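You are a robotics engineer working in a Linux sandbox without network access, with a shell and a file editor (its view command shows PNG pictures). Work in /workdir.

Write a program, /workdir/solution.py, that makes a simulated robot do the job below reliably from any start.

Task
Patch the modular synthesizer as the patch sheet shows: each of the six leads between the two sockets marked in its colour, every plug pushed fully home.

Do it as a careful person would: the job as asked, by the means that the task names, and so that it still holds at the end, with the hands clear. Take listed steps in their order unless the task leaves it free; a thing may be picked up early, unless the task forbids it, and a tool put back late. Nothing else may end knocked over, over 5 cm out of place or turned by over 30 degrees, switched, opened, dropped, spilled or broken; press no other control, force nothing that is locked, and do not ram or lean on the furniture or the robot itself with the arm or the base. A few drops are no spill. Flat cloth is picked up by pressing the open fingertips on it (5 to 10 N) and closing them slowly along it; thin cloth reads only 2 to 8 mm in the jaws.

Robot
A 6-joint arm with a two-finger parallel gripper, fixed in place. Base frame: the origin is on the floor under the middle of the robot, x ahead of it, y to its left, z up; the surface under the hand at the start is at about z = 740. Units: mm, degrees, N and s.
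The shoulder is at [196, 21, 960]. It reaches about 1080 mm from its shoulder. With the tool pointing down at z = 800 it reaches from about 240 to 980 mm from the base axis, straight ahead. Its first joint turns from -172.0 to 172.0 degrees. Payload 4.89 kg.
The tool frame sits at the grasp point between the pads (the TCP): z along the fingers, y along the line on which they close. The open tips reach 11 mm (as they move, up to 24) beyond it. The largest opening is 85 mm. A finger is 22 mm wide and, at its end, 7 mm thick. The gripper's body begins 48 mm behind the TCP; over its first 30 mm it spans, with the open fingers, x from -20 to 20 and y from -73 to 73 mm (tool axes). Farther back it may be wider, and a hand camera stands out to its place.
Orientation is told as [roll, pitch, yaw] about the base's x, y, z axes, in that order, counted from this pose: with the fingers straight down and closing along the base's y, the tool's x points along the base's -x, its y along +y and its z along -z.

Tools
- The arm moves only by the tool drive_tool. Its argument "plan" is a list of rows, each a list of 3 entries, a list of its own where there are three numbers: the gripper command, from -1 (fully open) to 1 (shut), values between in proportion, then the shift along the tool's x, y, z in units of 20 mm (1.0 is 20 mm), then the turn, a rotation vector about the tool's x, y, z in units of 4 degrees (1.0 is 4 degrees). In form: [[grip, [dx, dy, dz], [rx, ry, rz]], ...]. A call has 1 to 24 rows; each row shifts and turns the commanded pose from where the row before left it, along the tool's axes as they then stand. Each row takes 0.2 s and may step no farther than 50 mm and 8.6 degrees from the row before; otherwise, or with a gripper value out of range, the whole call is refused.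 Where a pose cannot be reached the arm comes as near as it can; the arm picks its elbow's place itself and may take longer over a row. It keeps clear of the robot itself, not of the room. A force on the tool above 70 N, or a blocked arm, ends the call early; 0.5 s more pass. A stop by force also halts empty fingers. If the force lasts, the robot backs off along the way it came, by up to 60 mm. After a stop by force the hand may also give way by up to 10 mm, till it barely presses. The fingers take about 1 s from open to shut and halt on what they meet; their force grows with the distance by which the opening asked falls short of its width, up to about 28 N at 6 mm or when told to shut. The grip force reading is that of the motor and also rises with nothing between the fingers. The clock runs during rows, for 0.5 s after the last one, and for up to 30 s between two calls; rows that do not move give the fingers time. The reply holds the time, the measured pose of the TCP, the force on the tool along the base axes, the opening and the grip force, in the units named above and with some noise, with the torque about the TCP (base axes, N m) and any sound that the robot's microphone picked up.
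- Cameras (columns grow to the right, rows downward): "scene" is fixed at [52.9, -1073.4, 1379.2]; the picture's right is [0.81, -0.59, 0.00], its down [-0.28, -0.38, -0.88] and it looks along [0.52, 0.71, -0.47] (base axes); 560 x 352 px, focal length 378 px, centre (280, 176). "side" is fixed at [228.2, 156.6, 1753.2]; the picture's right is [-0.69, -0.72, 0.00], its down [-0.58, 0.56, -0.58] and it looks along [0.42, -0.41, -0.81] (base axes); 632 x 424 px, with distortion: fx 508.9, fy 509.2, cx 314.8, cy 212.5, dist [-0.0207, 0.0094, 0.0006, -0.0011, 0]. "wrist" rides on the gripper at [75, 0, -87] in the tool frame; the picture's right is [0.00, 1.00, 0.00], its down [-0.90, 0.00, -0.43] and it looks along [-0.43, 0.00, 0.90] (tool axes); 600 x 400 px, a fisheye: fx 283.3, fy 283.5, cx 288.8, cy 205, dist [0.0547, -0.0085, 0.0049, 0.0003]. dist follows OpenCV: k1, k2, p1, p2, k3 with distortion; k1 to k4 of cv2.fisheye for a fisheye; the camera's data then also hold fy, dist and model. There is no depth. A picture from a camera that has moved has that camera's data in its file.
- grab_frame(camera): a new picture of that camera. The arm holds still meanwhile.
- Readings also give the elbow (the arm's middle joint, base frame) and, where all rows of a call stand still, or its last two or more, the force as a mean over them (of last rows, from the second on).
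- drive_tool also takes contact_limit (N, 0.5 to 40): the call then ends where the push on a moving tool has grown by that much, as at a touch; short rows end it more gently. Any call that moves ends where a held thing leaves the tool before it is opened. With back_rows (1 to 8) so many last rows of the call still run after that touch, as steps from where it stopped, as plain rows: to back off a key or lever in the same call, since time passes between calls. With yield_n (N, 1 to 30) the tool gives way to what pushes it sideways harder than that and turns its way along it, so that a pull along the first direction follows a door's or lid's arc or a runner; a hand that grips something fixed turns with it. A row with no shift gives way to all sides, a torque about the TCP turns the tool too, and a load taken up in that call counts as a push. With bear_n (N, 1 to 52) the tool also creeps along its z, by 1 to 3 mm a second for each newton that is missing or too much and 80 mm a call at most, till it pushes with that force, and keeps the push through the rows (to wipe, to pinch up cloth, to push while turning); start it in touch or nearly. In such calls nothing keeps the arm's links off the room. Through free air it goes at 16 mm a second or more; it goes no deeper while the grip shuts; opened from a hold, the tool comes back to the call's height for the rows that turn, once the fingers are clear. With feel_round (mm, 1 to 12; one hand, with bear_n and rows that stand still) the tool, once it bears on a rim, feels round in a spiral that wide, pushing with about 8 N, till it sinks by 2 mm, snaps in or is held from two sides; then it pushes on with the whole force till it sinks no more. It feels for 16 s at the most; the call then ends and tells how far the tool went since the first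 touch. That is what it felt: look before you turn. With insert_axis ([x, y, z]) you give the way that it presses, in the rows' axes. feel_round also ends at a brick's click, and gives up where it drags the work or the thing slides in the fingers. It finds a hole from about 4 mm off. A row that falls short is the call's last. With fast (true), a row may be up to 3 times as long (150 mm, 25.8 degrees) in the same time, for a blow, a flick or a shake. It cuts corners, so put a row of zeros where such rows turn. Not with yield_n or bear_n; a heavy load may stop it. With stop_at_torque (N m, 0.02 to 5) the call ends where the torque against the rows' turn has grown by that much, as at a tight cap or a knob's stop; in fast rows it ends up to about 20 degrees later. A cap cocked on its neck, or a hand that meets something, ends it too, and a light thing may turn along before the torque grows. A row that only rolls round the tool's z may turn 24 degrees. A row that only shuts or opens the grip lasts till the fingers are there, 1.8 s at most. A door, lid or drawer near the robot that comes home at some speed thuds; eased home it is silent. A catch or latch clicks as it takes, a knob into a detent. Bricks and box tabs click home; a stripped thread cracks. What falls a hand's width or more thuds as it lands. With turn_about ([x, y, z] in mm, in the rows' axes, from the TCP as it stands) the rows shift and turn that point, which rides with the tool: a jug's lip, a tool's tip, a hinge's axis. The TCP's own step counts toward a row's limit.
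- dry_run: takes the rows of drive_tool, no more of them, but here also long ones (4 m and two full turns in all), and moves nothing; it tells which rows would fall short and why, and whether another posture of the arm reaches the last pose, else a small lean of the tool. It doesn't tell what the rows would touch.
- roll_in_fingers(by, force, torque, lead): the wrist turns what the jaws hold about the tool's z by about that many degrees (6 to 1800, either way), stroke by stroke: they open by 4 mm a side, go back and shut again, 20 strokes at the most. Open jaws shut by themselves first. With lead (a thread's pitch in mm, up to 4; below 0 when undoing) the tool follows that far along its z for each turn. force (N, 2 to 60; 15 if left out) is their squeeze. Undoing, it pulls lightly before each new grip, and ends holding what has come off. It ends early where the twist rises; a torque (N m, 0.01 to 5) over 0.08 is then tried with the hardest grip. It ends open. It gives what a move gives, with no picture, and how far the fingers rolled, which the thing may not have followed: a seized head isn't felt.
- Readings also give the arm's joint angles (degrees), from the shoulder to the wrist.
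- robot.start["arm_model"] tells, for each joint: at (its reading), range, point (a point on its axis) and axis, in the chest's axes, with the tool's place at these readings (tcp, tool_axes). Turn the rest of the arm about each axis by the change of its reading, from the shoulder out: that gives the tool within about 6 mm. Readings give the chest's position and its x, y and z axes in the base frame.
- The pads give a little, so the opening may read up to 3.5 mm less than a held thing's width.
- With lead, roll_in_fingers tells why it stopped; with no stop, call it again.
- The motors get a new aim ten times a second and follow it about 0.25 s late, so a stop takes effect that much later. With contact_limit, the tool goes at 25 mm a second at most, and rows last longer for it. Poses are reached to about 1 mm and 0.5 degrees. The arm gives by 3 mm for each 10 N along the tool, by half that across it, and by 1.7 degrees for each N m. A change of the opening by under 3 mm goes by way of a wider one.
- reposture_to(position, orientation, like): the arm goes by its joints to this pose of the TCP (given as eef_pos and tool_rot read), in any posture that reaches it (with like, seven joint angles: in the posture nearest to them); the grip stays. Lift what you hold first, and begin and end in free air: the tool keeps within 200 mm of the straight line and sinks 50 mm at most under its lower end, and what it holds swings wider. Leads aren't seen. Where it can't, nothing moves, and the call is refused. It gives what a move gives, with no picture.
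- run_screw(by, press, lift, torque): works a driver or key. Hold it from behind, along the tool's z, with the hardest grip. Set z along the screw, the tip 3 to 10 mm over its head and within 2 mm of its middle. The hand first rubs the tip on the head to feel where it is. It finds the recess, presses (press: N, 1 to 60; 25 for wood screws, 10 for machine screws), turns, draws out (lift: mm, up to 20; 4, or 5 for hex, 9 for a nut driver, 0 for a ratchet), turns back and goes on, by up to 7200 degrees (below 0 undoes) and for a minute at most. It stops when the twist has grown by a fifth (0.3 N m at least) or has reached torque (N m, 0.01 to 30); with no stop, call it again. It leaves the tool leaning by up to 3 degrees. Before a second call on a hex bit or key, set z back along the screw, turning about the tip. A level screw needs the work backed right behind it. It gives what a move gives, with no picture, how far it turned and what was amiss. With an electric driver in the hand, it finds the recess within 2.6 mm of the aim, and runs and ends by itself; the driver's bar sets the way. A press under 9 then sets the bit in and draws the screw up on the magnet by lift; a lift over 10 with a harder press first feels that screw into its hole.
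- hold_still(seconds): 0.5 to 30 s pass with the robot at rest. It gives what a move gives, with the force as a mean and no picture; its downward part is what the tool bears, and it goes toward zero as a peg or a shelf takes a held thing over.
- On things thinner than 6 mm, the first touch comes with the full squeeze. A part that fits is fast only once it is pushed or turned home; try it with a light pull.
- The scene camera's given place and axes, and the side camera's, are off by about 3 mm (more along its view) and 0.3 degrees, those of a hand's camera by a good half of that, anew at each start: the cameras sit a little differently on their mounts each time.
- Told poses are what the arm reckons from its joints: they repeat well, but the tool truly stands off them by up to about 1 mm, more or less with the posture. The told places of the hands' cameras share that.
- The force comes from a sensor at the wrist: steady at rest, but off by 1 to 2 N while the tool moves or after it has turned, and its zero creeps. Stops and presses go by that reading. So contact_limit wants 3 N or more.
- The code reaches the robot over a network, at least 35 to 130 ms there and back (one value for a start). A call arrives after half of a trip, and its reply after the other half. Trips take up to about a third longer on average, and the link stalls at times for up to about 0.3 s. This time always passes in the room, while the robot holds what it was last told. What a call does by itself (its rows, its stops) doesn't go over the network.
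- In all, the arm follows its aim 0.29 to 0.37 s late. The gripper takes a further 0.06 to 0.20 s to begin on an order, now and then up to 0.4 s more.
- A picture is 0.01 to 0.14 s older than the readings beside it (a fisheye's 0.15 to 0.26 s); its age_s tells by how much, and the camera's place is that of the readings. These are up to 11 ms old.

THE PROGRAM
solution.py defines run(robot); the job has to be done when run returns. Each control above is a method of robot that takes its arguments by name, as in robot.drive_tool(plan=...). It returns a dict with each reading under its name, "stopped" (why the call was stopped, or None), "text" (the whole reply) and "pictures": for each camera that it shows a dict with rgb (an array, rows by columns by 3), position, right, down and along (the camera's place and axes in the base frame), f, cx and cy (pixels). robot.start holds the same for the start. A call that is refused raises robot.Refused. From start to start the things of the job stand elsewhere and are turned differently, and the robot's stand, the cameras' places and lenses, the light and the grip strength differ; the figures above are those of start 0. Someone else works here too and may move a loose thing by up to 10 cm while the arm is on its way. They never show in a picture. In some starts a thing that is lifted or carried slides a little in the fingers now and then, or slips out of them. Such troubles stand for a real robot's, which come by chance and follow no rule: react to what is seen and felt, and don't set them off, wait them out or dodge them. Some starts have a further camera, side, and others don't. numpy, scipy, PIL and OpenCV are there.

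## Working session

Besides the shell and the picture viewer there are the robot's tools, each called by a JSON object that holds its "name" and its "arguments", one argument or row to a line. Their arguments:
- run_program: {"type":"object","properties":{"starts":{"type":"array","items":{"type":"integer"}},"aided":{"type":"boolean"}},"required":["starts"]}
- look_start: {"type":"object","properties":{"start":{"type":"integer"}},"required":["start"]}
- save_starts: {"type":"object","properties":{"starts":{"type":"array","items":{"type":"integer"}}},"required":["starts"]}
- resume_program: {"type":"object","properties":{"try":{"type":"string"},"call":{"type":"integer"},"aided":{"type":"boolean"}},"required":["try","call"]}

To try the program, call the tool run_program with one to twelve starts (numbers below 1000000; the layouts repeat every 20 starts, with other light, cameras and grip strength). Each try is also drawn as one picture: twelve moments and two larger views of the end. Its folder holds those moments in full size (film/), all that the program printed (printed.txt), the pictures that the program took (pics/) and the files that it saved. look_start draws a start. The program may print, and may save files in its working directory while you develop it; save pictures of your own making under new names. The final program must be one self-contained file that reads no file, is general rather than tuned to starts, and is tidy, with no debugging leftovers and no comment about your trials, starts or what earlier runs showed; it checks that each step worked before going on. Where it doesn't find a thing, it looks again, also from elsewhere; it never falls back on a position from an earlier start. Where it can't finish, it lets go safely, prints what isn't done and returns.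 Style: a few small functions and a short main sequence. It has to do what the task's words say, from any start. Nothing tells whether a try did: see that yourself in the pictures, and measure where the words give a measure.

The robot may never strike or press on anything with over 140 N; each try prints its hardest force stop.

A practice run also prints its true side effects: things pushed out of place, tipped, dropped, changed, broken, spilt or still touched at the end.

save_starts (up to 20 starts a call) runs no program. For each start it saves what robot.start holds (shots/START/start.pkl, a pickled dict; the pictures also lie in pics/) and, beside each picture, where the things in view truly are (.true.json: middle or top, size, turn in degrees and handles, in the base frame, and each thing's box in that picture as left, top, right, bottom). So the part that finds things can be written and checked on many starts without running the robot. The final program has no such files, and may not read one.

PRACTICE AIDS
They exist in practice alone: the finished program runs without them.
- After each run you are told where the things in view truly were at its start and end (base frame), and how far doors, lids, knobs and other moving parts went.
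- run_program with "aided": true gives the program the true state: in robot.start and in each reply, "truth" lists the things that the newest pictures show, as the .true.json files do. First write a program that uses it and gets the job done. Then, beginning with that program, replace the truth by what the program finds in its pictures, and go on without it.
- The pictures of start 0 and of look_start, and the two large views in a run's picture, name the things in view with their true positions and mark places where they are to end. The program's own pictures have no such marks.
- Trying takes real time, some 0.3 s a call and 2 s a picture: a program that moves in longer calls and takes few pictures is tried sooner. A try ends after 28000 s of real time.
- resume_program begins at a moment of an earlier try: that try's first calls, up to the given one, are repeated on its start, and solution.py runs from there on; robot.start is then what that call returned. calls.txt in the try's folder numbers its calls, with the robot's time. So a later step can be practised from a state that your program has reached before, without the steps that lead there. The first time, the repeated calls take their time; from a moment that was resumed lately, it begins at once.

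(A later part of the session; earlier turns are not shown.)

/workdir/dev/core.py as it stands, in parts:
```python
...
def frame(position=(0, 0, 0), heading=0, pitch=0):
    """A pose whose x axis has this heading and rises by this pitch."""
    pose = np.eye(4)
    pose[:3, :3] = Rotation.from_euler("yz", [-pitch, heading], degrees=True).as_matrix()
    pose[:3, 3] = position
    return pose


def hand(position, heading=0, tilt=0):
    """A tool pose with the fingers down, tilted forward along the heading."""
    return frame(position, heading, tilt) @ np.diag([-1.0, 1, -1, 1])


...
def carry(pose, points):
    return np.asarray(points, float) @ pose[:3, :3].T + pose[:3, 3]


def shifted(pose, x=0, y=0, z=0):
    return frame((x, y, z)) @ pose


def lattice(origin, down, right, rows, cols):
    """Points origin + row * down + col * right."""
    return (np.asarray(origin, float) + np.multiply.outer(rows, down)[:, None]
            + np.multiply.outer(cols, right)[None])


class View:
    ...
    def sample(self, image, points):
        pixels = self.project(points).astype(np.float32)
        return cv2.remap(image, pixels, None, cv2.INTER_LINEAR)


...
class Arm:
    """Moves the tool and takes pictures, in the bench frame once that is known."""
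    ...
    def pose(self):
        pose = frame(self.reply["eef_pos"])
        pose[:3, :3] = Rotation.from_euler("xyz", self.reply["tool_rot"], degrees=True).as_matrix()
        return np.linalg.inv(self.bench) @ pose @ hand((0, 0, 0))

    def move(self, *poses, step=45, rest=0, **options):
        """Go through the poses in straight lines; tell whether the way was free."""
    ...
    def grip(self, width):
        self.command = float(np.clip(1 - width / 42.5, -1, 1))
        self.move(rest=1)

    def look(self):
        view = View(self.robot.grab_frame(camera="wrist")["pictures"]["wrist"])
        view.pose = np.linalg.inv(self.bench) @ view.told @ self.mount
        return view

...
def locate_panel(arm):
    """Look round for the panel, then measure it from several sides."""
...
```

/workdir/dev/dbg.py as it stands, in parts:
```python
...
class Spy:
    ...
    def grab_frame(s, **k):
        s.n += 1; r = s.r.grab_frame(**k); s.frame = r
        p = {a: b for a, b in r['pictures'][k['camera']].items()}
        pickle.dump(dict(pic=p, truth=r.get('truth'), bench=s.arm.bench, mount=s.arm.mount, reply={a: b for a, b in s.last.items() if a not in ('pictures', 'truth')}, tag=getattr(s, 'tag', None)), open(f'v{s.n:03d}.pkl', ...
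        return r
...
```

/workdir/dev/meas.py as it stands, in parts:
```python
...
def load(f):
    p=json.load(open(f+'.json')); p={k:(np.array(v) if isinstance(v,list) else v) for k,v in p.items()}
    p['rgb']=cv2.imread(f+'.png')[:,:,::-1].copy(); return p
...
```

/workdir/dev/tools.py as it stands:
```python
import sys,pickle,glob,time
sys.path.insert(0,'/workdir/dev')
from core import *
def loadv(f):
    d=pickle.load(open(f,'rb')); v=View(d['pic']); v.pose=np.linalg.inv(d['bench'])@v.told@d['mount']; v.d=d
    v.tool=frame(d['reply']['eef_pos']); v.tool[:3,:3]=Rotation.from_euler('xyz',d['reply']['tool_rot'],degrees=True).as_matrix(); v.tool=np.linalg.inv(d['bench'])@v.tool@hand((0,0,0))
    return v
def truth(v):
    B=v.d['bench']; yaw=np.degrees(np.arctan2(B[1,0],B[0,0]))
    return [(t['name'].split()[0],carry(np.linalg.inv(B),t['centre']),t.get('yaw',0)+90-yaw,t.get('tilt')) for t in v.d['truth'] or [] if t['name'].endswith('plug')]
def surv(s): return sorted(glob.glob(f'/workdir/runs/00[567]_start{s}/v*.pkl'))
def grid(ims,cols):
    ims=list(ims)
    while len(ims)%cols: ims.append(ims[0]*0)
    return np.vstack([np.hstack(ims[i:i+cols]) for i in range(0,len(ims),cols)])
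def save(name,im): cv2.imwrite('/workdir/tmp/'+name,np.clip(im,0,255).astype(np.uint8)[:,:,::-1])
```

```bash
cd /workdir && cat dev/t1.py dev/t2.py dev/tile.py && tail -60 solution.py && nproc && free -g
```

```text
from tools import *
ims=[]
for s in range(20):
    f=surv(s); L,C,R=loadv(f[-4]),loadv(f[-2]),loadv(f[-1])
    g=lattice((260,600,4),(-1,0,0),(0,-1,0),np.arange(0,620,2.5),np.arange(0,1200,2.5))
    im=np.where(g[...,1:2]>140,L.sample(L.rgb,g),np.where(g[...,1:2]<-140,R.sample(R.rgb,g),C.sample(C.rgb,g))).astype(np.uint8)
    b=carry(np.linalg.inv(L.d['bench']),(60,0,0))
    cv2.putText(im,f'{s} base {b[0]:.0f},{b[1]:.0f}',(170,18),0,.5,(255,255,0),1); ims.append(im)
save('a.png',grid(ims,4))
from tools import *
def virt(v,target,fov=120,n=440):
    # small virtual pinhole view round target, fov in mm
    d=np.array(target,float)-v.pose[:3,3]; d/=np.linalg.norm(d); r=np.cross(d,[0,0,1.]); r/=np.linalg.norm(r); dn=np.cross(d,r)
    s=np.linspace(-fov,fov,n); px=v.project(lattice(target,dn,r,s,s)).astype(np.float32)
    return cv2.remap(v.rgb,px,None,cv2.INTER_CUBIC)
if __name__=='__main__':
  ims=[]
  for s,sg in ((17,-1),(8,1),(11,-1)):
    f=surv(s)
    for k,t in ((-7 if sg<0 else -5,(0,sg*130,10)),(-6,(0,sg*130,10)),(-1 if sg<0 else -4,(50,sg*150,10)),(-2,(0,sg*130,10))):
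        ims.append(255*(virt(loadv(f[k]),t,70 if k<-4 else 110).clip(0,255)/255)**.7)
  save('a.png',grid(ims,4))
  for t in loadv(surv(7)[-1]).d['truth']:
    if 'plug' not in t['name'] and 'lead' not in t['name']: print(t)
import sys,cv2,numpy as np
# usage: tile.py out cols scale files...
out,cols,sc=sys.argv[1],int(sys.argv[2]),float(sys.argv[3])
ims=[]
for f in sys.argv[4:]:
    im=cv2.imread(f)
    if 'wrist' in f: im=im[::-1,::-1]
    im=cv2.resize(im,(int(600*sc),int(400*sc)),interpolation=cv2.INTER_CUBIC if sc>=1 else cv2.INTER_AREA)
    cv2.putText(im,f.split('/')[-1][:-4],(5,18),0,0.55,(0,255,255),1)
    ims.append(im)
while len(ims)%cols: ims.append(ims[0]*0)
cv2.imwrite(out,np.vstack([np.hstack(ims[i:i+cols]) for i in range(0,len(ims),cols)]))
        for view, sockets, pixels in sightings:
            view.pose = np.linalg.inv(bench) @ view.told @ mount
            errors.append((view.project(sockets) - pixels).ravel())
        return np.concatenate(errors)

    bench, arm.mount = poses(least_squares(misfit, np.zeros(10), loss="soft_l1").x)
    arm.set_bench(bench)


def locate_panel(arm):
    """Look round for the panel, then measure it from several sides."""
    bearing = np.degrees(np.arctan2(arm.goal[1, 3], arm.goal[0, 3]))
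    for turn in (0, 25, -25, 60, -60):
        arm.move(frame(heading=bearing + turn) @ hand((500, 0, 1080), 0, 42), rest=3)
        view = arm.look()
        bench = guess_panel(view, 740)
        view.pose = np.linalg.inv(bench) @ view.told
        sightings = [(view, *find_rings(view, 10))]
        if len(sightings[0][1]) >= 9:
            break
    else:
        raise Trouble("the synthesizer's panel was not found")
    arm.set_bench(bench)
    fit_bench(arm, sightings)
    for pose in (hand((-90, 0, 260), 0, 8), hand((-80, -80, 150), 25, 35),
                 hand((-60, 0, 130), 0, 50), hand((-80, 80, 150), -25, 35)):
        arm.move(pose, rest=3)
        view = arm.look()
        sightings.append((view, *find_rings(view, 10)))
        fit_bench(arm, sightings)
    return sightings


# ======== debug tail
import pickle, time
class Spy:
    def __init__(s, robot):
        s.r = robot; s.start = robot.start; s.Refused = robot.Refused; s.n = 0; s.arm = None; s.last = robot.start
    def drive_tool(s, **k):
        s.n += 1; s.last = r = s.r.drive_tool(**k)
        extra = [l for l in r['text'].split('\n') if l.split(':')[0] not in r or l.startswith('heard')]
        if extra: print(f'  [{s.n}] t={r["t"]}', [e[:90] for e in extra], r['wrist_force'])
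        return r
    def grab_frame(s, **k):
        s.n += 1; r = s.r.grab_frame(**k); s.frame = r
        p = {a: b for a, b in r['pictures'][k['camera']].items()}
        pickle.dump(dict(pic=p, truth=r.get('truth'), bench=s.arm.bench, mount=s.arm.mount, reply={a: b for a, b in s.last.items() if a not in ('pictures', 'truth')}, tag=getattr(s, 'tag', None)), open(f'v{s.n:03d}.pkl', 'wb'))
        return r
    def __getattr__(s, name):
        f = getattr(s.r, name)
        def g(**k):
            s.n += 1; return f(**k)
        return g
    tag = None
def run(robot):
    robot = Spy(robot); arm = robot.arm = Arm(robot)
    S = locate_panel(arm)
    print(arm.bench[:3,3].round(1), np.degrees(np.arctan2(arm.bench[1,0],arm.bench[0,0])).round(2), arm.mount[:3,3].round(1), [(len(s), (v.project(s)-p).std().round(2).item()) for v,s,p in S])
    for p in (hand((-120,290,330)), hand((-110,0,480),0,50), hand((-120,0,330)), hand((-120,-290,330))):
        arm.move(p, rest=2); arm.look()
2
               total        used        free      shared  buff/cache   available
Mem:               3           0           3           0           0           3
Swap:              0           0           0
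```

```bash
cd /workdir && python3 dev/t1.py && python3 -c "
import pickle
d=pickle.load(open('shots/0/start.pkl','rb'))
print(d.keys()); print(d['arm_model'])
"; cat start0/pics/000_scene.json | head -40; ls start0/pics
```

```text
dict_keys(['stopped', 'text', 't', 'eef_pos', 'tool_rot', 'wrist_force', 'wrist_torque', 'opening', 'finger_force', 'joint angles', 'elbow', 'chest position', 'chest axes', 'pictures', 'arm_model'])
{'at': [-81.46, -9.57, 0.0, 100.66, 91.06, 89.97, -81.44], 'range': [[-170.0, 170.0], [-95.0, 112.0], [0.0, 0.0], [2.0, 164.0], [-66.0, 273.0], [-170.0, 170.0], [-175.0, 175.0]], 'point': [[60.0, 0.0, 0.0], [196.5, 20.5, 0.0], [196.5, 20.5, 0.0], [56.4, 70.9, 419.1], [114.6, -316.7, 411.6], [240.2, -297.8, 411.6], [255.1, -396.7, 311.6]], 'axis': [[0.0, 0.0, 1.0], [0.9889, 0.1485, 0.0], [0.0, 0.0, 0.0], [0.9889, 0.1485, 0.0], [-0.9889, -0.1485, 0.0], [-0.1485, 0.9889, 0.0006], [0.0004, 0.0006, -1.0]], 'slides': [False, False, False, False, False, False, False], 'tcp': [255.2, -396.6, 169.5], 'tool_axes': [[-1.0, 0.0003, -0.0004], [0.0003, 1.0, 0.0006], [0.0004, 0.0006, -1.0]]}
{"position": [52.9, -1073.4, 1379.2], "right": [0.8056, -0.5924, 0.0], "down": [-0.2784, -0.3786, -0.8827], "along": [0.5229, 0.7112, -0.4699], "f": 377.8, "cx": 280.0, "cy": 176.0, "age_s": 0.023}000_scene.json
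000_scene.png
000_side.json
000_side.png
000_wrist.json
000_wrist.png
```

View /workdir/tmp/a.png

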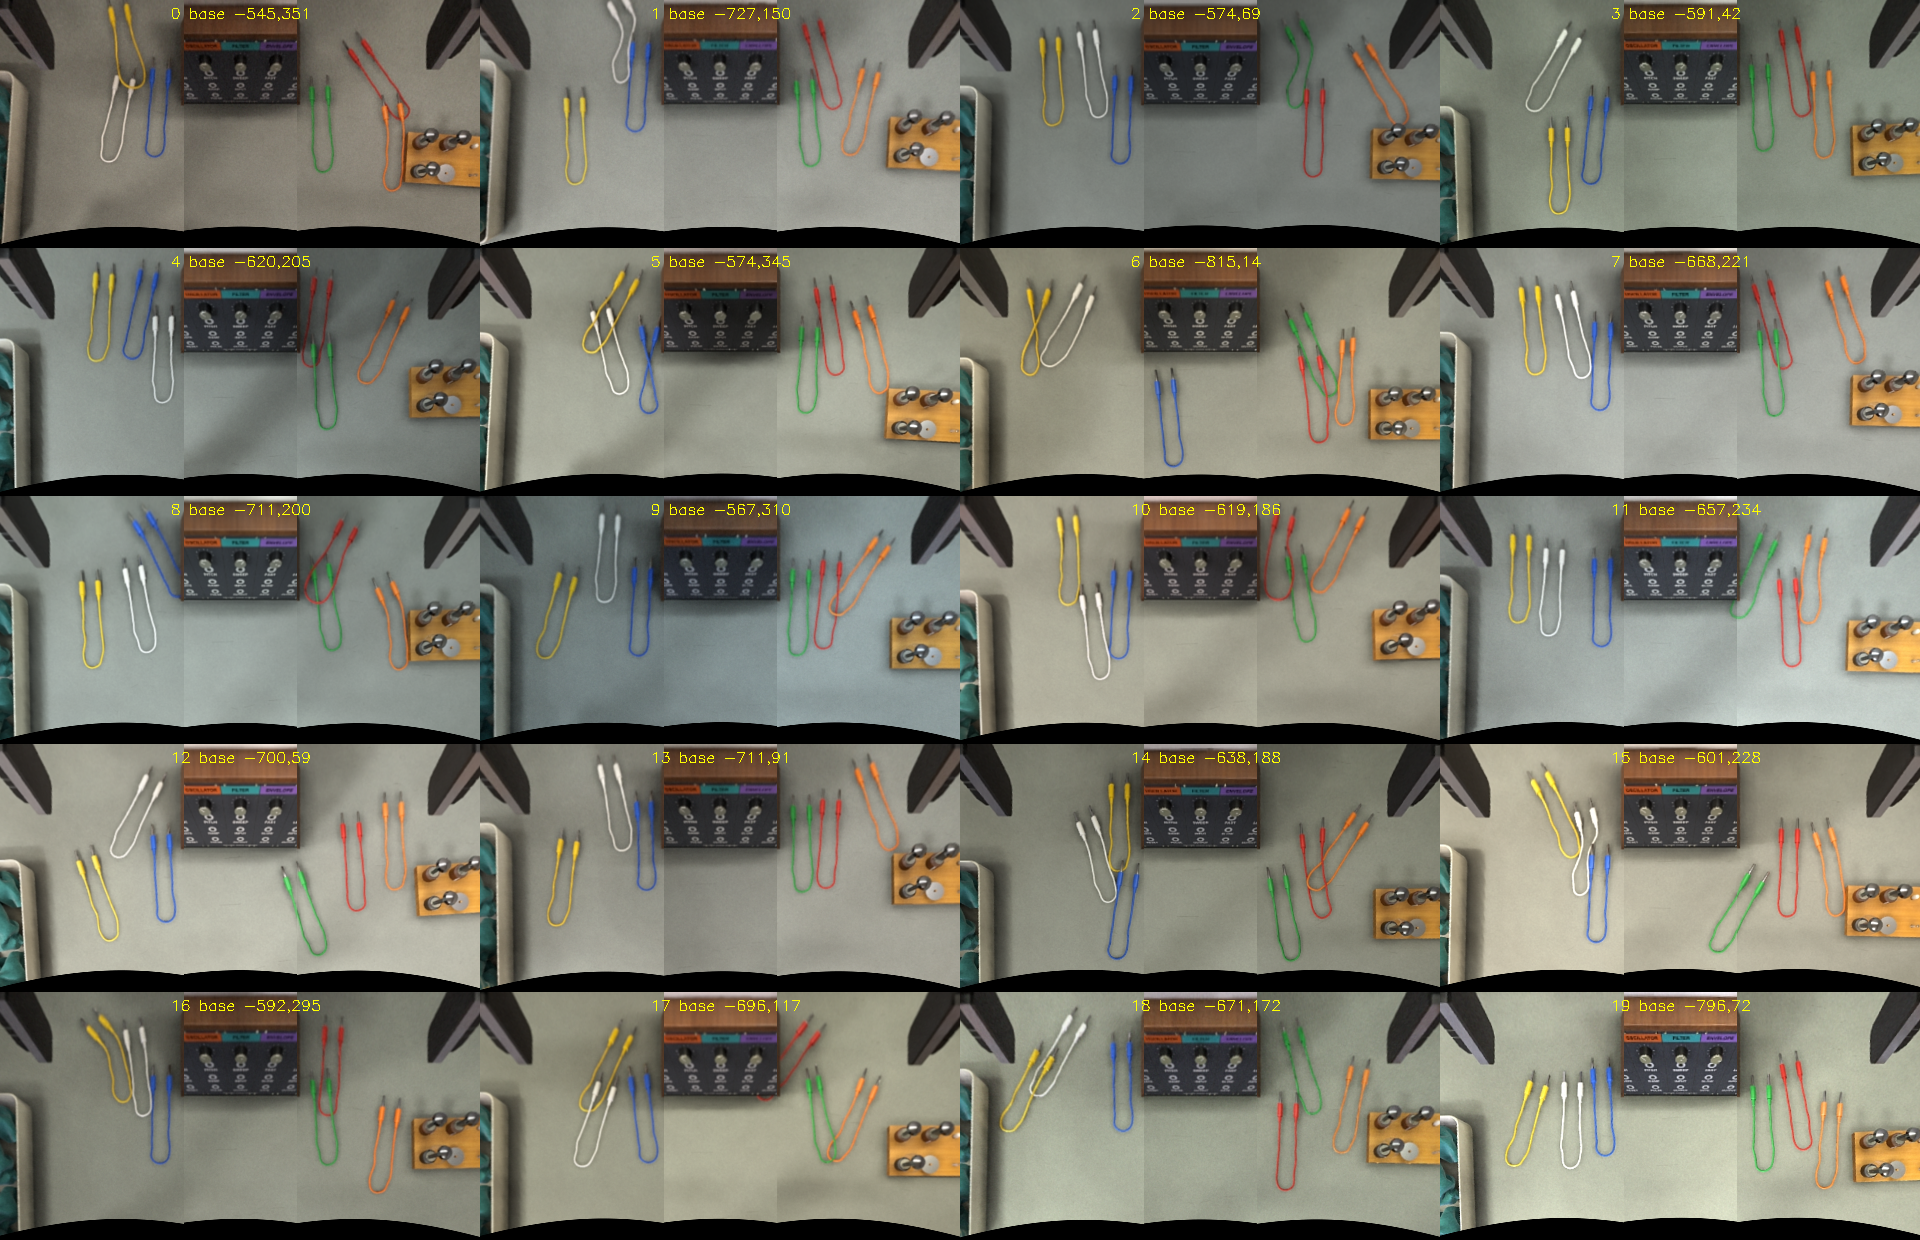

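View /workdir/start0/pics/000_side.png

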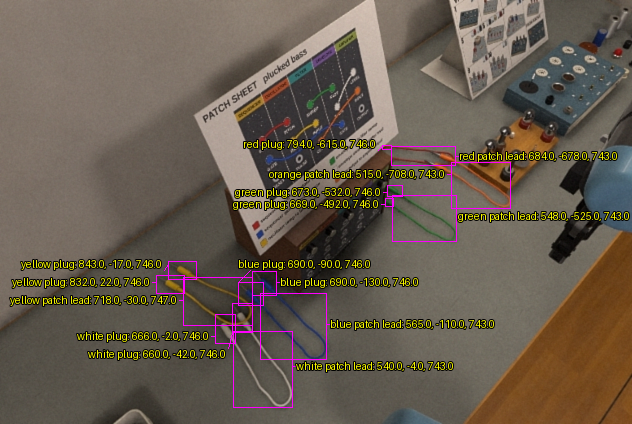

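```bash
cd /workdir && cat > dev/exp1.py <<'EOF'

def tr(robot, arm, colour, cam='scene'):
    robot.grab_frame(camera=cam)
    B=arm.bench; yaw=np.degrees(np.arctan2(B[1,0],B[0,0]))
    out=[(carry(np.linalg.inv(B),t['centre']),(t.get('yaw',0)+90-yaw+180)%360-180,t.get('tilt')) for t in robot.frame['truth'] if t['name']==colour+' plug']
    lead=[carry(np.linalg.inv(B),t['centre']).round().tolist() for t in robot.frame['truth'] if t['name']==colour+' patch lead']
    print(arm.pose[:3,3].round().tolist(),[(c.round().tolist(),round(h),t) for c,h,t in out],lead, arm.reply['wrist_force'][2])
    return out
def run(robot):
    robot = Spy(robot); arm = robot.arm = Arm(robot)
    locate_panel(arm)
    cam='side' if 'side' in robot.start['pictures'] else 'scene'
    arm.move(hand((-120,290,330)),rest=2)
    P=tr(robot,arm,'white','wrist')
    c,h,_=max(P,key=lambda p:p[0][1])
    d=frame(heading=h)[:3,0]
    g=hand((*(c+8*d-29.8*d)[:2],27),h,35)
    arm.grip(28); arm.move(shifted(g,z=70),rest=2); arm.look(); arm.move(g,step=20); arm.grip(0); print(arm.reply['opening'])
    x,y=g[:2,3]
    for z in (100,170,240,290,340,390):
        arm.move(hand((min(x,-60),y,z),0,35),step=15,rest=3); tr(robot,arm,'white',cam)
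    arm.look()
    arm.move(hand((-200,200,390),0,35),hand((-200,0,390),0,35),step=20,rest=5); tr(robot,arm,'white',cam);tr(robot,arm,'white','scene')
    arm.move(hand((-200,0,390),0,0),step=20,rest=5); tr(robot,arm,'white','wrist');tr(robot,arm,'white','scene')
    for y,z in ((-100,390),(-100,300),(-100,240),(-60,190),(0,140),(56,106)):
        arm.move(hand((-120,y,z),0,35),step=15,rest=3); tr(robot,arm,'white','scene')
    arm.move(hand((-70,56,106),0,35),step=15,rest=3); tr(robot,arm,'white','scene'); arm.look()
EOF
cat dev/core.py dev/dbg.py dev/exp1.py > solution.py; for s in 0 2 8 14 17; do ls shots/$s/pics | tr '\n' ' '; echo; done
```

```text
000_scene.json 000_scene.png 000_scene.true.json 000_side.json 000_side.png 000_side.true.json 000_wrist.json 000_wrist.png 000_wrist.true.json 
000_scene.json 000_scene.png 000_scene.true.json 000_side.json 000_side.png 000_side.true.json 000_wrist.json 000_wrist.png 000_wrist.true.json 
000_scene.json 000_scene.png 000_scene.true.json 000_side.json 000_side.png 000_side.true.json 000_wrist.json 000_wrist.png 000_wrist.true.json 
000_scene.json 000_scene.png 000_scene.true.json 000_side.json 000_side.png 000_side.true.json 000_wrist.json 000_wrist.png 000_wrist.true.json 
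000_scene.json 000_scene.png 000_scene.true.json 000_side.json 000_side.png 000_side.true.json 000_wrist.json 000_wrist.png 000_wrist.true.json 
```

{"name": "run_program", "arguments": {
  "starts": [0,8,17],
  "aided": true
}}

```text
start 0: the program ran to its end; ended at 64 s after 52 calls; force stops 0; side effects: patch white a is still touched; picture: runs/008_start0/film.png
truly, at the start (base frame, mm): red patch lead middle [684.0, -678.0, 743.0]; red plug middle [769.0, -584.0, 746.0], turned -51.0 degrees; red plug middle [794.0, -615.0, 746.0], turned -51.0 degrees; blue patch lead middle [565.0, -110.0, 743.0]; blue plug middle [690.0, -90.0, 746.0], turned -90.0 degrees; blue plug middle [690.0, -130.0, 746.0], turned -90.0 degrees; yellow patch lead middle [718.0, -30.0, 747.0]; yellow plug middle [832.0, 22.0, 746.0], turned -75.0 degrees; yellow plug middle [843.0, -17.0, 746.0], turned -75.0 degrees; green patch lead middle [548.0, -525.0, 743.0]; green plug middle [669.0, -492.0, 746.0], turned -84.0 degrees; green plug middle [673.0, -532.0, 746.0], turned -84.0 degrees; white patch lead middle [540.0, -4.0, 743.0]; white plug middle [666.0, -2.0, 746.0], turned -98.0 degrees; white plug middle [660.0, -42.0, 746.0], turned -98.0 degrees; orange patch lead middle [515.0, -708.0, 743.0]
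truly, at the end (base frame, mm): red patch lead middle [684.0, -678.0, 743.0]; red plug middle [769.0, -584.0, 746.0], turned -51.0 degrees; red plug middle [794.0, -615.0, 746.0], turned -51.0 degrees; blue patch lead middle [565.0, -110.0, 743.0]; blue plug middle [690.0, -90.0, 746.0], turned -90.0 degrees; blue plug middle [690.0, -130.0, 746.0], turned -90.0 degrees; yellow patch lead middle [720.0, -34.0, 743.0]; yellow plug middle [834.0, 21.0, 747.0], turned -72.0 degrees; yellow plug middle [842.0, -16.0, 747.0], turned -75.0 degrees; green patch lead middle [548.0, -525.0, 743.0]; green plug middle [669.0, -492.0, 746.0], turned -84.0 degrees; green plug middle [673.0, -532.0, 746.0], turned -84.0 degrees; white patch lead middle [438.0, -317.0, 772.0]; white plug middle [575.0, -263.0, 825.0], turned -86.0 degrees; white plug middle [291.0, -411.0, 747.0], turned -67.0 degrees; orange patch lead middle [515.0, -708.0, 743.0]
[-120.0, 290.0, 330.0] [([60.0, 310.0, 6.0], -12, 90), ([51.0, 271.0, 6.0], -12, 90)] [[-66.0, 316.0, 3.0]] 0.1
12.8
[-60.0, 315.0, 100.0] [([-38.0, 316.0, 79.0], 0, 90), ([9.0, 277.0, 7.0], 6, 90)] [[-132.0, 278.0, 24.0]] 2.2
[-60.0, 315.0, 170.0] [([-38.0, 316.0, 149.0], 0, 90), ([9.0, 273.0, 7.0], 2, 90)] [[-128.0, 297.0, 56.0]] 1.7
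[-61.0, 315.0, 240.0] [([-38.0, 316.0, 220.0], 0, 90), ([9.0, 273.0, 7.0], 1, 90)] [[-120.0, 300.0, 100.0]] 1.7
[-61.0, 315.0, 290.0] [([-38.0, 316.0, 270.0], 0, 90), ([-24.0, 276.0, 16.0], -116, 69)] [[-129.0, 314.0, 147.0]] 2.6
[-61.0, 315.0, 339.0] [([-38.0, 316.0, 319.0], 0, 90), ([-54.0, 276.0, 26.0], -138, 50)] [[-130.0, 318.0, 189.0]] 1.8
[-60.0, 315.0, 390.0] [([-38.0, 316.0, 369.0], 0, 90), ([-133.0, 292.0, 37.0], -157, 12)] [[-139.0, 327.0, 233.0]] 1.9
[-200.0, 0.0, 390.0] [([-178.0, -0.0, 369.0], 0, 90), ([-278.0, -10.0, 38.0], -149, 9)] [[-282.0, 15.0, 235.0]] 2.2
[-200.0, 0.0, 390.0] [([-178.0, -0.0, 369.0], 0, 90), ([-278.0, -10.0, 38.0], -149, 9)] [[-282.0, 15.0, 235.0]] 2.2
[-200.0, -0.0, 390.0] [([-193.0, -0.0, 361.0], 2, 55), ([-283.0, -8.0, 40.0], -172, 2)] [[-276.0, 8.0, 246.0]] -0.5
[-200.0, -0.0, 390.0] [([-193.0, -0.0, 361.0], 2, 55), ([-283.0, -8.0, 40.0], -172, 2)] [[-276.0, 8.0, 246.0]] -0.5
[-120.0, -100.0, 390.0] [([-98.0, -101.0, 370.0], 0, 90), ([-243.0, -58.0, 34.0], 177, 28)] [[-193.0, -71.0, 229.0]] 2.0
[-119.0, -100.0, 300.0] [([-98.0, -101.0, 280.0], 0, 90), ([-252.0, -62.0, 8.0], 145, 83)] [[-159.0, -82.0, 142.0]] 2.6
[-120.0, -100.0, 240.0] [([-98.0, -101.0, 219.0], 0, 90), ([-313.0, -67.0, 7.0], 167, 89)] [[-176.0, -73.0, 95.0]] 2.8
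[-120.0, -60.0, 190.0] [([-97.0, -60.0, 170.0], 0, 90), ([-332.0, -80.0, 7.0], -164, 90)] [[-189.0, -36.0, 59.0]] 2.6
[-119.0, -0.0, 139.0] [([-97.0, -0.0, 119.0], 0, 90), ([-335.0, -72.0, 7.0], 14, 90)] [[-197.0, -8.0, 37.0]] 2.4
[-120.0, 56.0, 106.0] [([-98.0, 56.0, 85.0], 0, 90), ([-340.0, -72.0, 7.0], 18, 90)] [[-203.0, 9.0, 27.0]] 2.8
[-70.0, 56.0, 105.0] [([-48.0, 56.0, 85.0], 0, 90), ([-341.0, -74.0, 7.0], 19, 90)] [[-188.0, 10.0, 32.0]] 2.5

start 8: the program ran to its end; ended at 64 s after 52 calls; force stops 0; side effects: patch white a is still touched; picture: runs/008_start8/film.png
truly, at the start (base frame, mm): red patch lead middle [829.0, -431.0, 749.0]; red plug middle [949.0, -468.0, 746.0], turned -118.0 degrees; red plug middle [930.0, -503.0, 746.0], turned -118.0 degrees; blue patch lead middle [858.0, -34.0, 743.0]; blue plug middle [957.0, 43.0, 746.0], turned -59.0 degrees; blue plug middle [978.0, 8.0, 746.0], turned -59.0 degrees; yellow patch lead middle [686.0, 156.0, 743.0]; yellow plug middle [810.0, 179.0, 746.0], turned -88.0 degrees; yellow plug middle [811.0, 139.0, 746.0], turned -88.0 degrees; green patch lead middle [717.0, -435.0, 743.0]; green plug middle [837.0, -399.0, 746.0], turned -83.0 degrees; green plug middle [843.0, -439.0, 746.0], turned -83.0 degrees; white patch lead middle [720.0, 30.0, 743.0]; white plug middle [840.0, 71.0, 746.0], turned -80.0 degrees; white plug middle [846.0, 31.0, 746.0], turned -80.0 degrees; orange patch lead middle [668.0, -607.0, 743.0]
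truly, at the end (base frame, mm): red patch lead middle [829.0, -431.0, 749.0]; red plug middle [949.0, -468.0, 746.0], turned -118.0 degrees; red plug middle [930.0, -503.0, 746.0], turned -118.0 degrees; blue patch lead middle [858.0, -34.0, 743.0]; blue plug middle [957.0, 43.0, 746.0], turned -59.0 degrees; blue plug middle [978.0, 8.0, 746.0], turned -59.0 degrees; yellow patch lead middle [686.0, 156.0, 743.0]; yellow plug middle [810.0, 179.0, 746.0], turned -88.0 degrees; yellow plug middle [811.0, 139.0, 746.0], turned -88.0 degrees; green patch lead middle [717.0, -435.0, 743.0]; green plug middle [837.0, -399.0, 746.0], turned -83.0 degrees; green plug middle [843.0, -439.0, 746.0], turned -83.0 degrees; white patch lead middle [616.0, -177.0, 763.0]; white plug middle [720.0, -156.0, 826.0], turned -91.0 degrees; white plug middle [598.0, -55.0, 747.0], turned 16.0 degrees; orange patch lead middle [668.0, -607.0, 743.0]
[-120.0, 290.0, 330.0] [([68.0, 285.0, 7.0], 11, 90), ([75.0, 245.0, 7.0], 11, 90)] [[-51.0, 242.0, 4.0]] -0.2
12.7
[-59.0, 281.0, 101.0] [([-39.0, 281.0, 81.0], 0, 90), ([72.0, 244.0, 7.0], 14, 90)] [[-86.0, 221.0, 24.0]] 1.3
[-60.0, 280.0, 171.0] [([-39.0, 280.0, 151.0], 0, 90), ([-2.0, 231.0, 8.0], -7, 90)] [[-135.0, 268.0, 59.0]] 1.4
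[-60.0, 281.0, 241.0] [([-39.0, 281.0, 221.0], 0, 90), ([-1.0, 229.0, 8.0], -62, 83)] [[-126.0, 274.0, 105.0]] 0.5
[-60.0, 281.0, 291.0] [([-39.0, 281.0, 271.0], 0, 90), ([-4.0, 229.0, 8.0], -179, 83)] [[-114.0, 278.0, 136.0]] 0.6
[-60.0, 281.0, 340.0] [([-39.0, 281.0, 321.0], 0, 90), ([-51.0, 233.0, 27.0], -125, 48)] [[-130.0, 281.0, 190.0]] 0.9
[-59.0, 281.0, 391.0] [([-39.0, 281.0, 371.0], 0, 90), ([-111.0, 251.0, 37.0], -150, 17)] [[-133.0, 289.0, 232.0]] 0.7
[-199.0, -0.0, 390.0] [([-179.0, -0.0, 371.0], 0, 90), ([-271.0, 60.0, 36.0], -138, 25)] [[-278.0, 30.0, 233.0]] 0.8
[-199.0, -0.0, 390.0] [([-179.0, -0.0, 371.0], 0, 90), ([-271.0, 60.0, 36.0], -138, 25)] [[-278.0, 30.0, 233.0]] 0.8
[-199.0, 0.0, 390.0] [([-194.0, 0.0, 363.0], -1, 55), ([-281.0, -6.0, 42.0], -166, 2)] [[-277.0, 9.0, 248.0]] 0.2
[-199.0, 0.0, 390.0] [([-194.0, 0.0, 363.0], -1, 55), ([-282.0, -6.0, 42.0], -166, 2)] [[-277.0, 9.0, 248.0]] 0.2
[-119.0, -100.0, 390.0] [([-98.0, -100.0, 370.0], 0, 90), ([-242.0, -55.0, 35.0], -174, 27)] [[-197.0, -71.0, 230.0]] 1.2
[-119.0, -100.0, 300.0] [([-98.0, -100.0, 281.0], 0, 90), ([-241.0, -80.0, 8.0], -70, 83)] [[-210.0, -118.0, 153.0]] 1.3
[-119.0, -100.0, 240.0] [([-98.0, -100.0, 220.0], 0, 90), ([-245.0, -81.0, 8.0], -59, 83)] [[-222.0, -139.0, 127.0]] 1.2
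[-119.0, -60.0, 191.0] [([-98.0, -60.0, 171.0], 0, 90), ([-246.0, -27.0, 8.0], 57, 83)] [[-203.0, -107.0, 94.0]] 0.8
[-119.0, -0.0, 140.0] [([-98.0, 0.0, 121.0], 0, 91), ([-204.0, 109.0, 8.0], 103, 90)] [[-200.0, -16.0, 42.0]] 1.3
[-119.0, 56.0, 106.0] [([-98.0, 56.0, 87.0], 0, 91), ([-180.0, 147.0, 8.0], 94, 90)] [[-195.0, 28.0, 24.0]] 1.1
[-69.0, 56.0, 106.0] [([-48.0, 56.0, 87.0], 0, 91), ([-172.0, 155.0, 8.0], 107, 90)] [[-152.0, 33.0, 24.0]] 1.1

start 17: the program ran to its end; ended at 64 s after 52 calls; force stops 0; side effects: patch white a is still touched; picture: runs/008_start17/film.png
truly, at the start (base frame, mm): red patch lead middle [817.0, -265.0, 743.0]; red plug middle [929.0, -325.0, 746.0], turned -127.0 degrees; red plug middle [905.0, -357.0, 746.0], turned -127.0 degrees; blue patch lead middle [672.0, 71.0, 743.0]; blue plug middle [793.0, 109.0, 746.0], turned -82.0 degrees; blue plug middle [799.0, 69.0, 746.0], turned -82.0 degrees; yellow patch lead middle [790.0, 186.0, 743.0]; yellow plug middle [911.0, 149.0, 746.0], turned -116.0 degrees; yellow plug middle [893.0, 113.0, 746.0], turned -116.0 degrees; green patch lead middle [668.0, -372.0, 744.0]; green plug middle [787.0, -337.0, 746.0], turned -83.0 degrees; green plug middle [794.0, -362.0, 746.0], turned -79.0 degrees; white patch lead middle [655.0, 211.0, 743.0]; white plug middle [779.0, 192.0, 747.0], turned -108.0 degrees; white plug middle [767.0, 154.0, 746.0], turned -108.0 degrees; orange patch lead middle [666.0, -434.0, 743.0]
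truly, at the end (base frame, mm): red patch lead middle [817.0, -265.0, 743.0]; red plug middle [929.0, -325.0, 746.0], turned -127.0 degrees; red plug middle [905.0, -357.0, 746.0], turned -127.0 degrees; blue patch lead middle [672.0, 71.0, 743.0]; blue plug middle [793.0, 109.0, 746.0], turned -82.0 degrees; blue plug middle [799.0, 69.0, 746.0], turned -82.0 degrees; yellow patch lead middle [790.0, 186.0, 743.0]; yellow plug middle [911.0, 149.0, 746.0], turned -116.0 degrees; yellow plug middle [893.0, 113.0, 746.0], turned -116.0 degrees; green patch lead middle [668.0, -372.0, 744.0]; green plug middle [787.0, -337.0, 746.0], turned -83.0 degrees; green plug middle [794.0, -362.0, 746.0], turned -79.0 degrees; white patch lead middle [558.0, -114.0, 772.0]; white plug middle [708.0, -60.0, 825.0], turned -90.0 degrees; white plug middle [392.0, -186.0, 747.0], turned -73.0 degrees; orange patch lead middle [666.0, -434.0, 743.0]
[-121.0, 290.0, 330.0] [([23.0, 308.0, 7.0], -18, 89), ([11.0, 270.0, 6.0], -18, 90)] [[-101.0, 327.0, 3.0]] -0.4
12.9
[-60.0, 315.0, 100.0] [([-38.0, 315.0, 79.0], 0, 89), ([-5.0, 273.0, 7.0], 1, 90)] [[-141.0, 290.0, 25.0]] -3.0
[-60.0, 315.0, 170.0] [([-38.0, 315.0, 149.0], 0, 89), ([-5.0, 269.0, 7.0], -4, 90)] [[-137.0, 303.0, 60.0]] -2.8
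[-61.0, 315.0, 241.0] [([-38.0, 315.0, 220.0], 0, 89), ([-5.0, 267.0, 7.0], -49, 83)] [[-128.0, 308.0, 106.0]] -2.8
[-61.0, 315.0, 291.0] [([-39.0, 315.0, 270.0], 0, 89), ([-112.0, 287.0, 24.0], -105, 54)] [[-169.0, 330.0, 173.0]] -2.8
[-60.0, 315.0, 341.0] [([-38.0, 315.0, 320.0], 0, 89), ([-104.0, 284.0, 31.0], -107, 36)] [[-154.0, 322.0, 203.0]] -3.0
[-61.0, 315.0, 390.0] [([-38.0, 315.0, 369.0], 0, 89), ([-99.0, 284.0, 36.0], -143, 21)] [[-129.0, 321.0, 230.0]] -2.9
[-200.0, 0.0, 390.0] [([-178.0, -1.0, 369.0], 0, 89), ([-281.0, -18.0, 38.0], -146, 8)] [[-282.0, 13.0, 235.0]] -2.7
[-200.0, 0.0, 390.0] [([-178.0, -1.0, 369.0], 0, 89), ([-281.0, -18.0, 38.0], -146, 8)] [[-282.0, 13.0, 235.0]] -2.7
[-201.0, -0.0, 390.0] [([-194.0, 0.0, 360.0], 0, 54), ([-284.0, -6.0, 41.0], -169, 2)] [[-278.0, 9.0, 247.0]] -0.7
[-201.0, -0.0, 390.0] [([-194.0, 0.0, 360.0], 0, 54), ([-284.0, -6.0, 41.0], -169, 2)] [[-278.0, 10.0, 247.0]] -0.7
[-120.0, -100.0, 390.0] [([-98.0, -101.0, 369.0], 0, 89), ([-241.0, -57.0, 34.0], -175, 26)] [[-195.0, -70.0, 230.0]] -3.1
[-120.0, -100.0, 299.0] [([-98.0, -101.0, 279.0], 0, 89), ([-220.0, -66.0, 7.0], 140, 83)] [[-147.0, -86.0, 143.0]] -2.4
[-120.0, -100.0, 240.0] [([-98.0, -101.0, 219.0], 0, 89), ([-353.0, -79.0, 7.0], 161, 83)] [[-202.0, -73.0, 98.0]] -2.4
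[-120.0, -60.0, 190.0] [([-97.0, -60.0, 169.0], 0, 89), ([-352.0, -77.0, 7.0], -150, 90)] [[-199.0, -47.0, 57.0]] -3.0
[-120.0, -0.0, 139.0] [([-98.0, -1.0, 119.0], 0, 89), ([-355.0, -69.0, 7.0], 6, 90)] [[-207.0, -19.0, 37.0]] -2.2
[-120.0, 56.0, 106.0] [([-98.0, 56.0, 85.0], 0, 89), ([-364.0, -68.0, 7.0], 15, 90)] [[-214.0, 2.0, 29.0]] -2.1
[-70.0, 56.0, 106.0] [([-48.0, 56.0, 85.0], 0, 89), ([-364.0, -70.0, 7.0], 17, 90)] [[-198.0, 2.0, 32.0]] -2.7
```

```bash
cd /workdir && ls runs/008_start0/pics | tr '\n' ' '; python3 dev/tile.py tmp/a.png 3 1 $(for s in 0 8 17; do ls runs/008_start$s/pics/*wrist.png | tail -4 | sed -n '1p;2p;4p'; done)
```

```text
000_scene.json 000_scene.png 000_side.json 000_side.png 000_wrist.json 000_wrist.png 002_wrist.json 002_wrist.png 005_wrist.json 005_wrist.png 007_wrist.json 007_wrist.png 009_wrist.json 009_wrist.png 012_wrist.json 012_wrist.png 014_wrist.json 014_wrist.png 018_wrist.json 018_wrist.png 023_side.json 023_side.png 025_side.json 025_side.png 027_side.json 027_side.png 030_side.json 030_side.png 032_side.json 032_side.png 034_side.json 034_side.png 035_wrist.json 035_wrist.png 039_side.json 039_side.png 040_scene.json 040_scene.png 042_wrist.json 042_wrist.png 043_scene.json 043_scene.png 045_scene.json 045_scene.png 047_scene.json 047_scene.png 049_scene.json 049_scene.png 051_scene.json 051_scene.png 053_scene.json 053_scene.png 055_scene.json 055_scene.png 057_scene.json 057_scene.png 058_wrist.json 058_wrist.png 
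```

View /workdir/tmp/a.png

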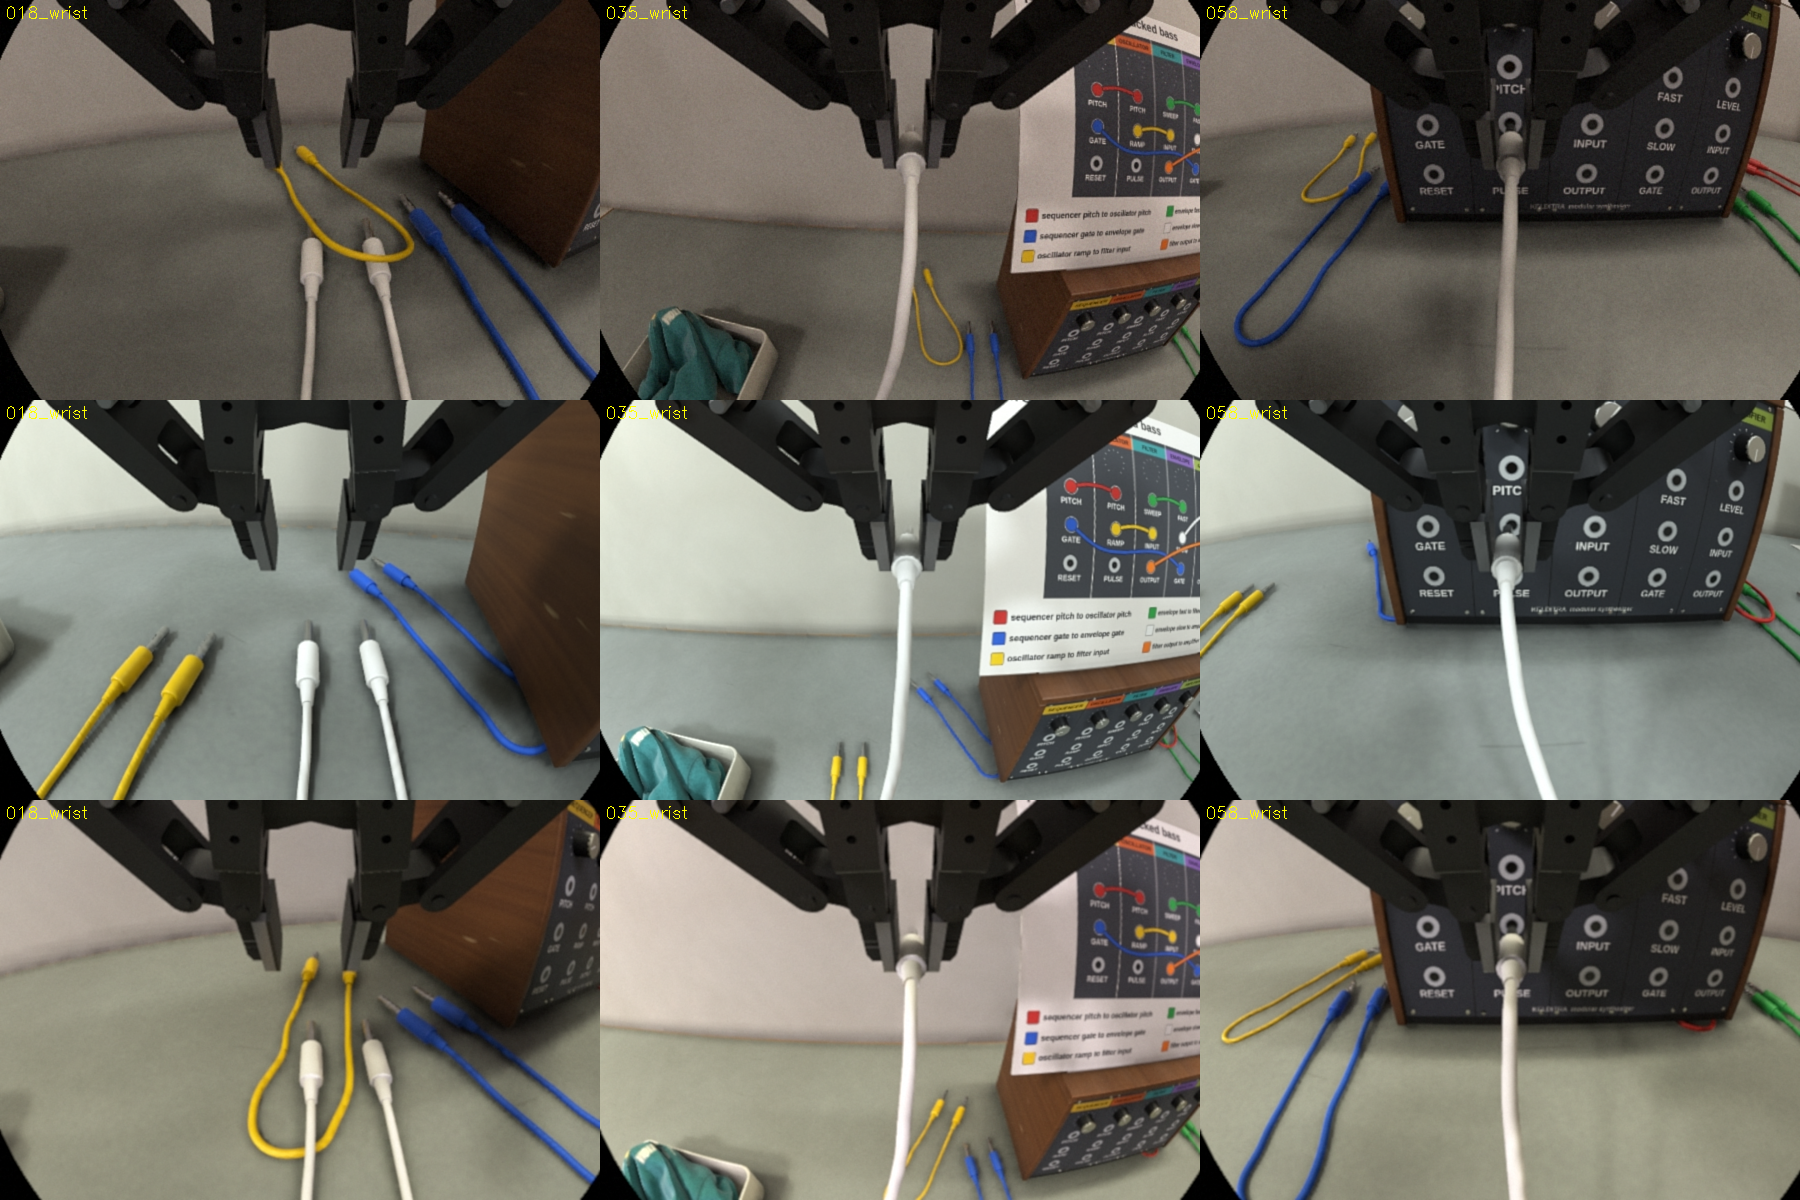

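```bash
cd /workdir
cat > dev/t6.py <<'EOF'
from tools import *
HUES = {"red": 2, "orange": 26, "yellow": 51, "green": 130, "blue": 224}
def ramp(v,a,b): return np.clip((v-a)/(b-a),0,1)
def tints(rgb,cast):
    hue,sat,val=cv2.split(cv2.cvtColor(cv2.GaussianBlur(rgb/cast,(0,0),0.7),cv2.COLOR_RGB2HSV))
    vivid=ramp(sat*val/(val+15),0.15,0.45)
    out={c:vivid*ramp(abs((hue-h+180)%360-180),*( (16,9) if h<90 else (35,25))) for c,h in HUES.items()}
    ground=cv2.medianBlur(val.clip(1,255).astype(np.uint8),61)
    out['white']=ramp(val/ground,1.08,1.35)*ramp(sat,0.25,0.15)
    return out
PAL=dict(red=(255,0,0),orange=(255,128,0),yellow=(255,255,0),green=(0,255,0),blue=(0,80,255),white=(255,255,255))
def cast_of(v):
    c=np.median(v.sample(v.rgb,lattice((-200,-150,0),(5,0,0),(0,5,0),range(30),range(60))),(0,1)); return c/c.mean()
def show(t): return sum(t[c][...,None]*np.float32(PAL[c]) for c in t)
if __name__=='__main__':
  ims=[]
  for s in (0,8,17):
    f=sorted(glob.glob(f'runs/008_start{s}/v*.pkl')); V=[loadv(x) for x in f if 'fy' in (p:=pickle.load(open(x,'rb'))['pic']) and len(p['dist'])==4]
    c=cast_of(loadv(surv(s)[-2])); print(c,len(V))
    for v in (V[5],V[6],V[-1]): ims.append(show(tints(v.rgb,c))[::-1,::-1])
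  save('a.png',grid(ims,3))
EOF
python3 dev/t6.py
```

```text
[1.0624267  1.0166233  0.92095006] 10
[0.9666195 1.0315799 1.0018007] 10
[1.0511193 1.041973  0.9069076] 10
```

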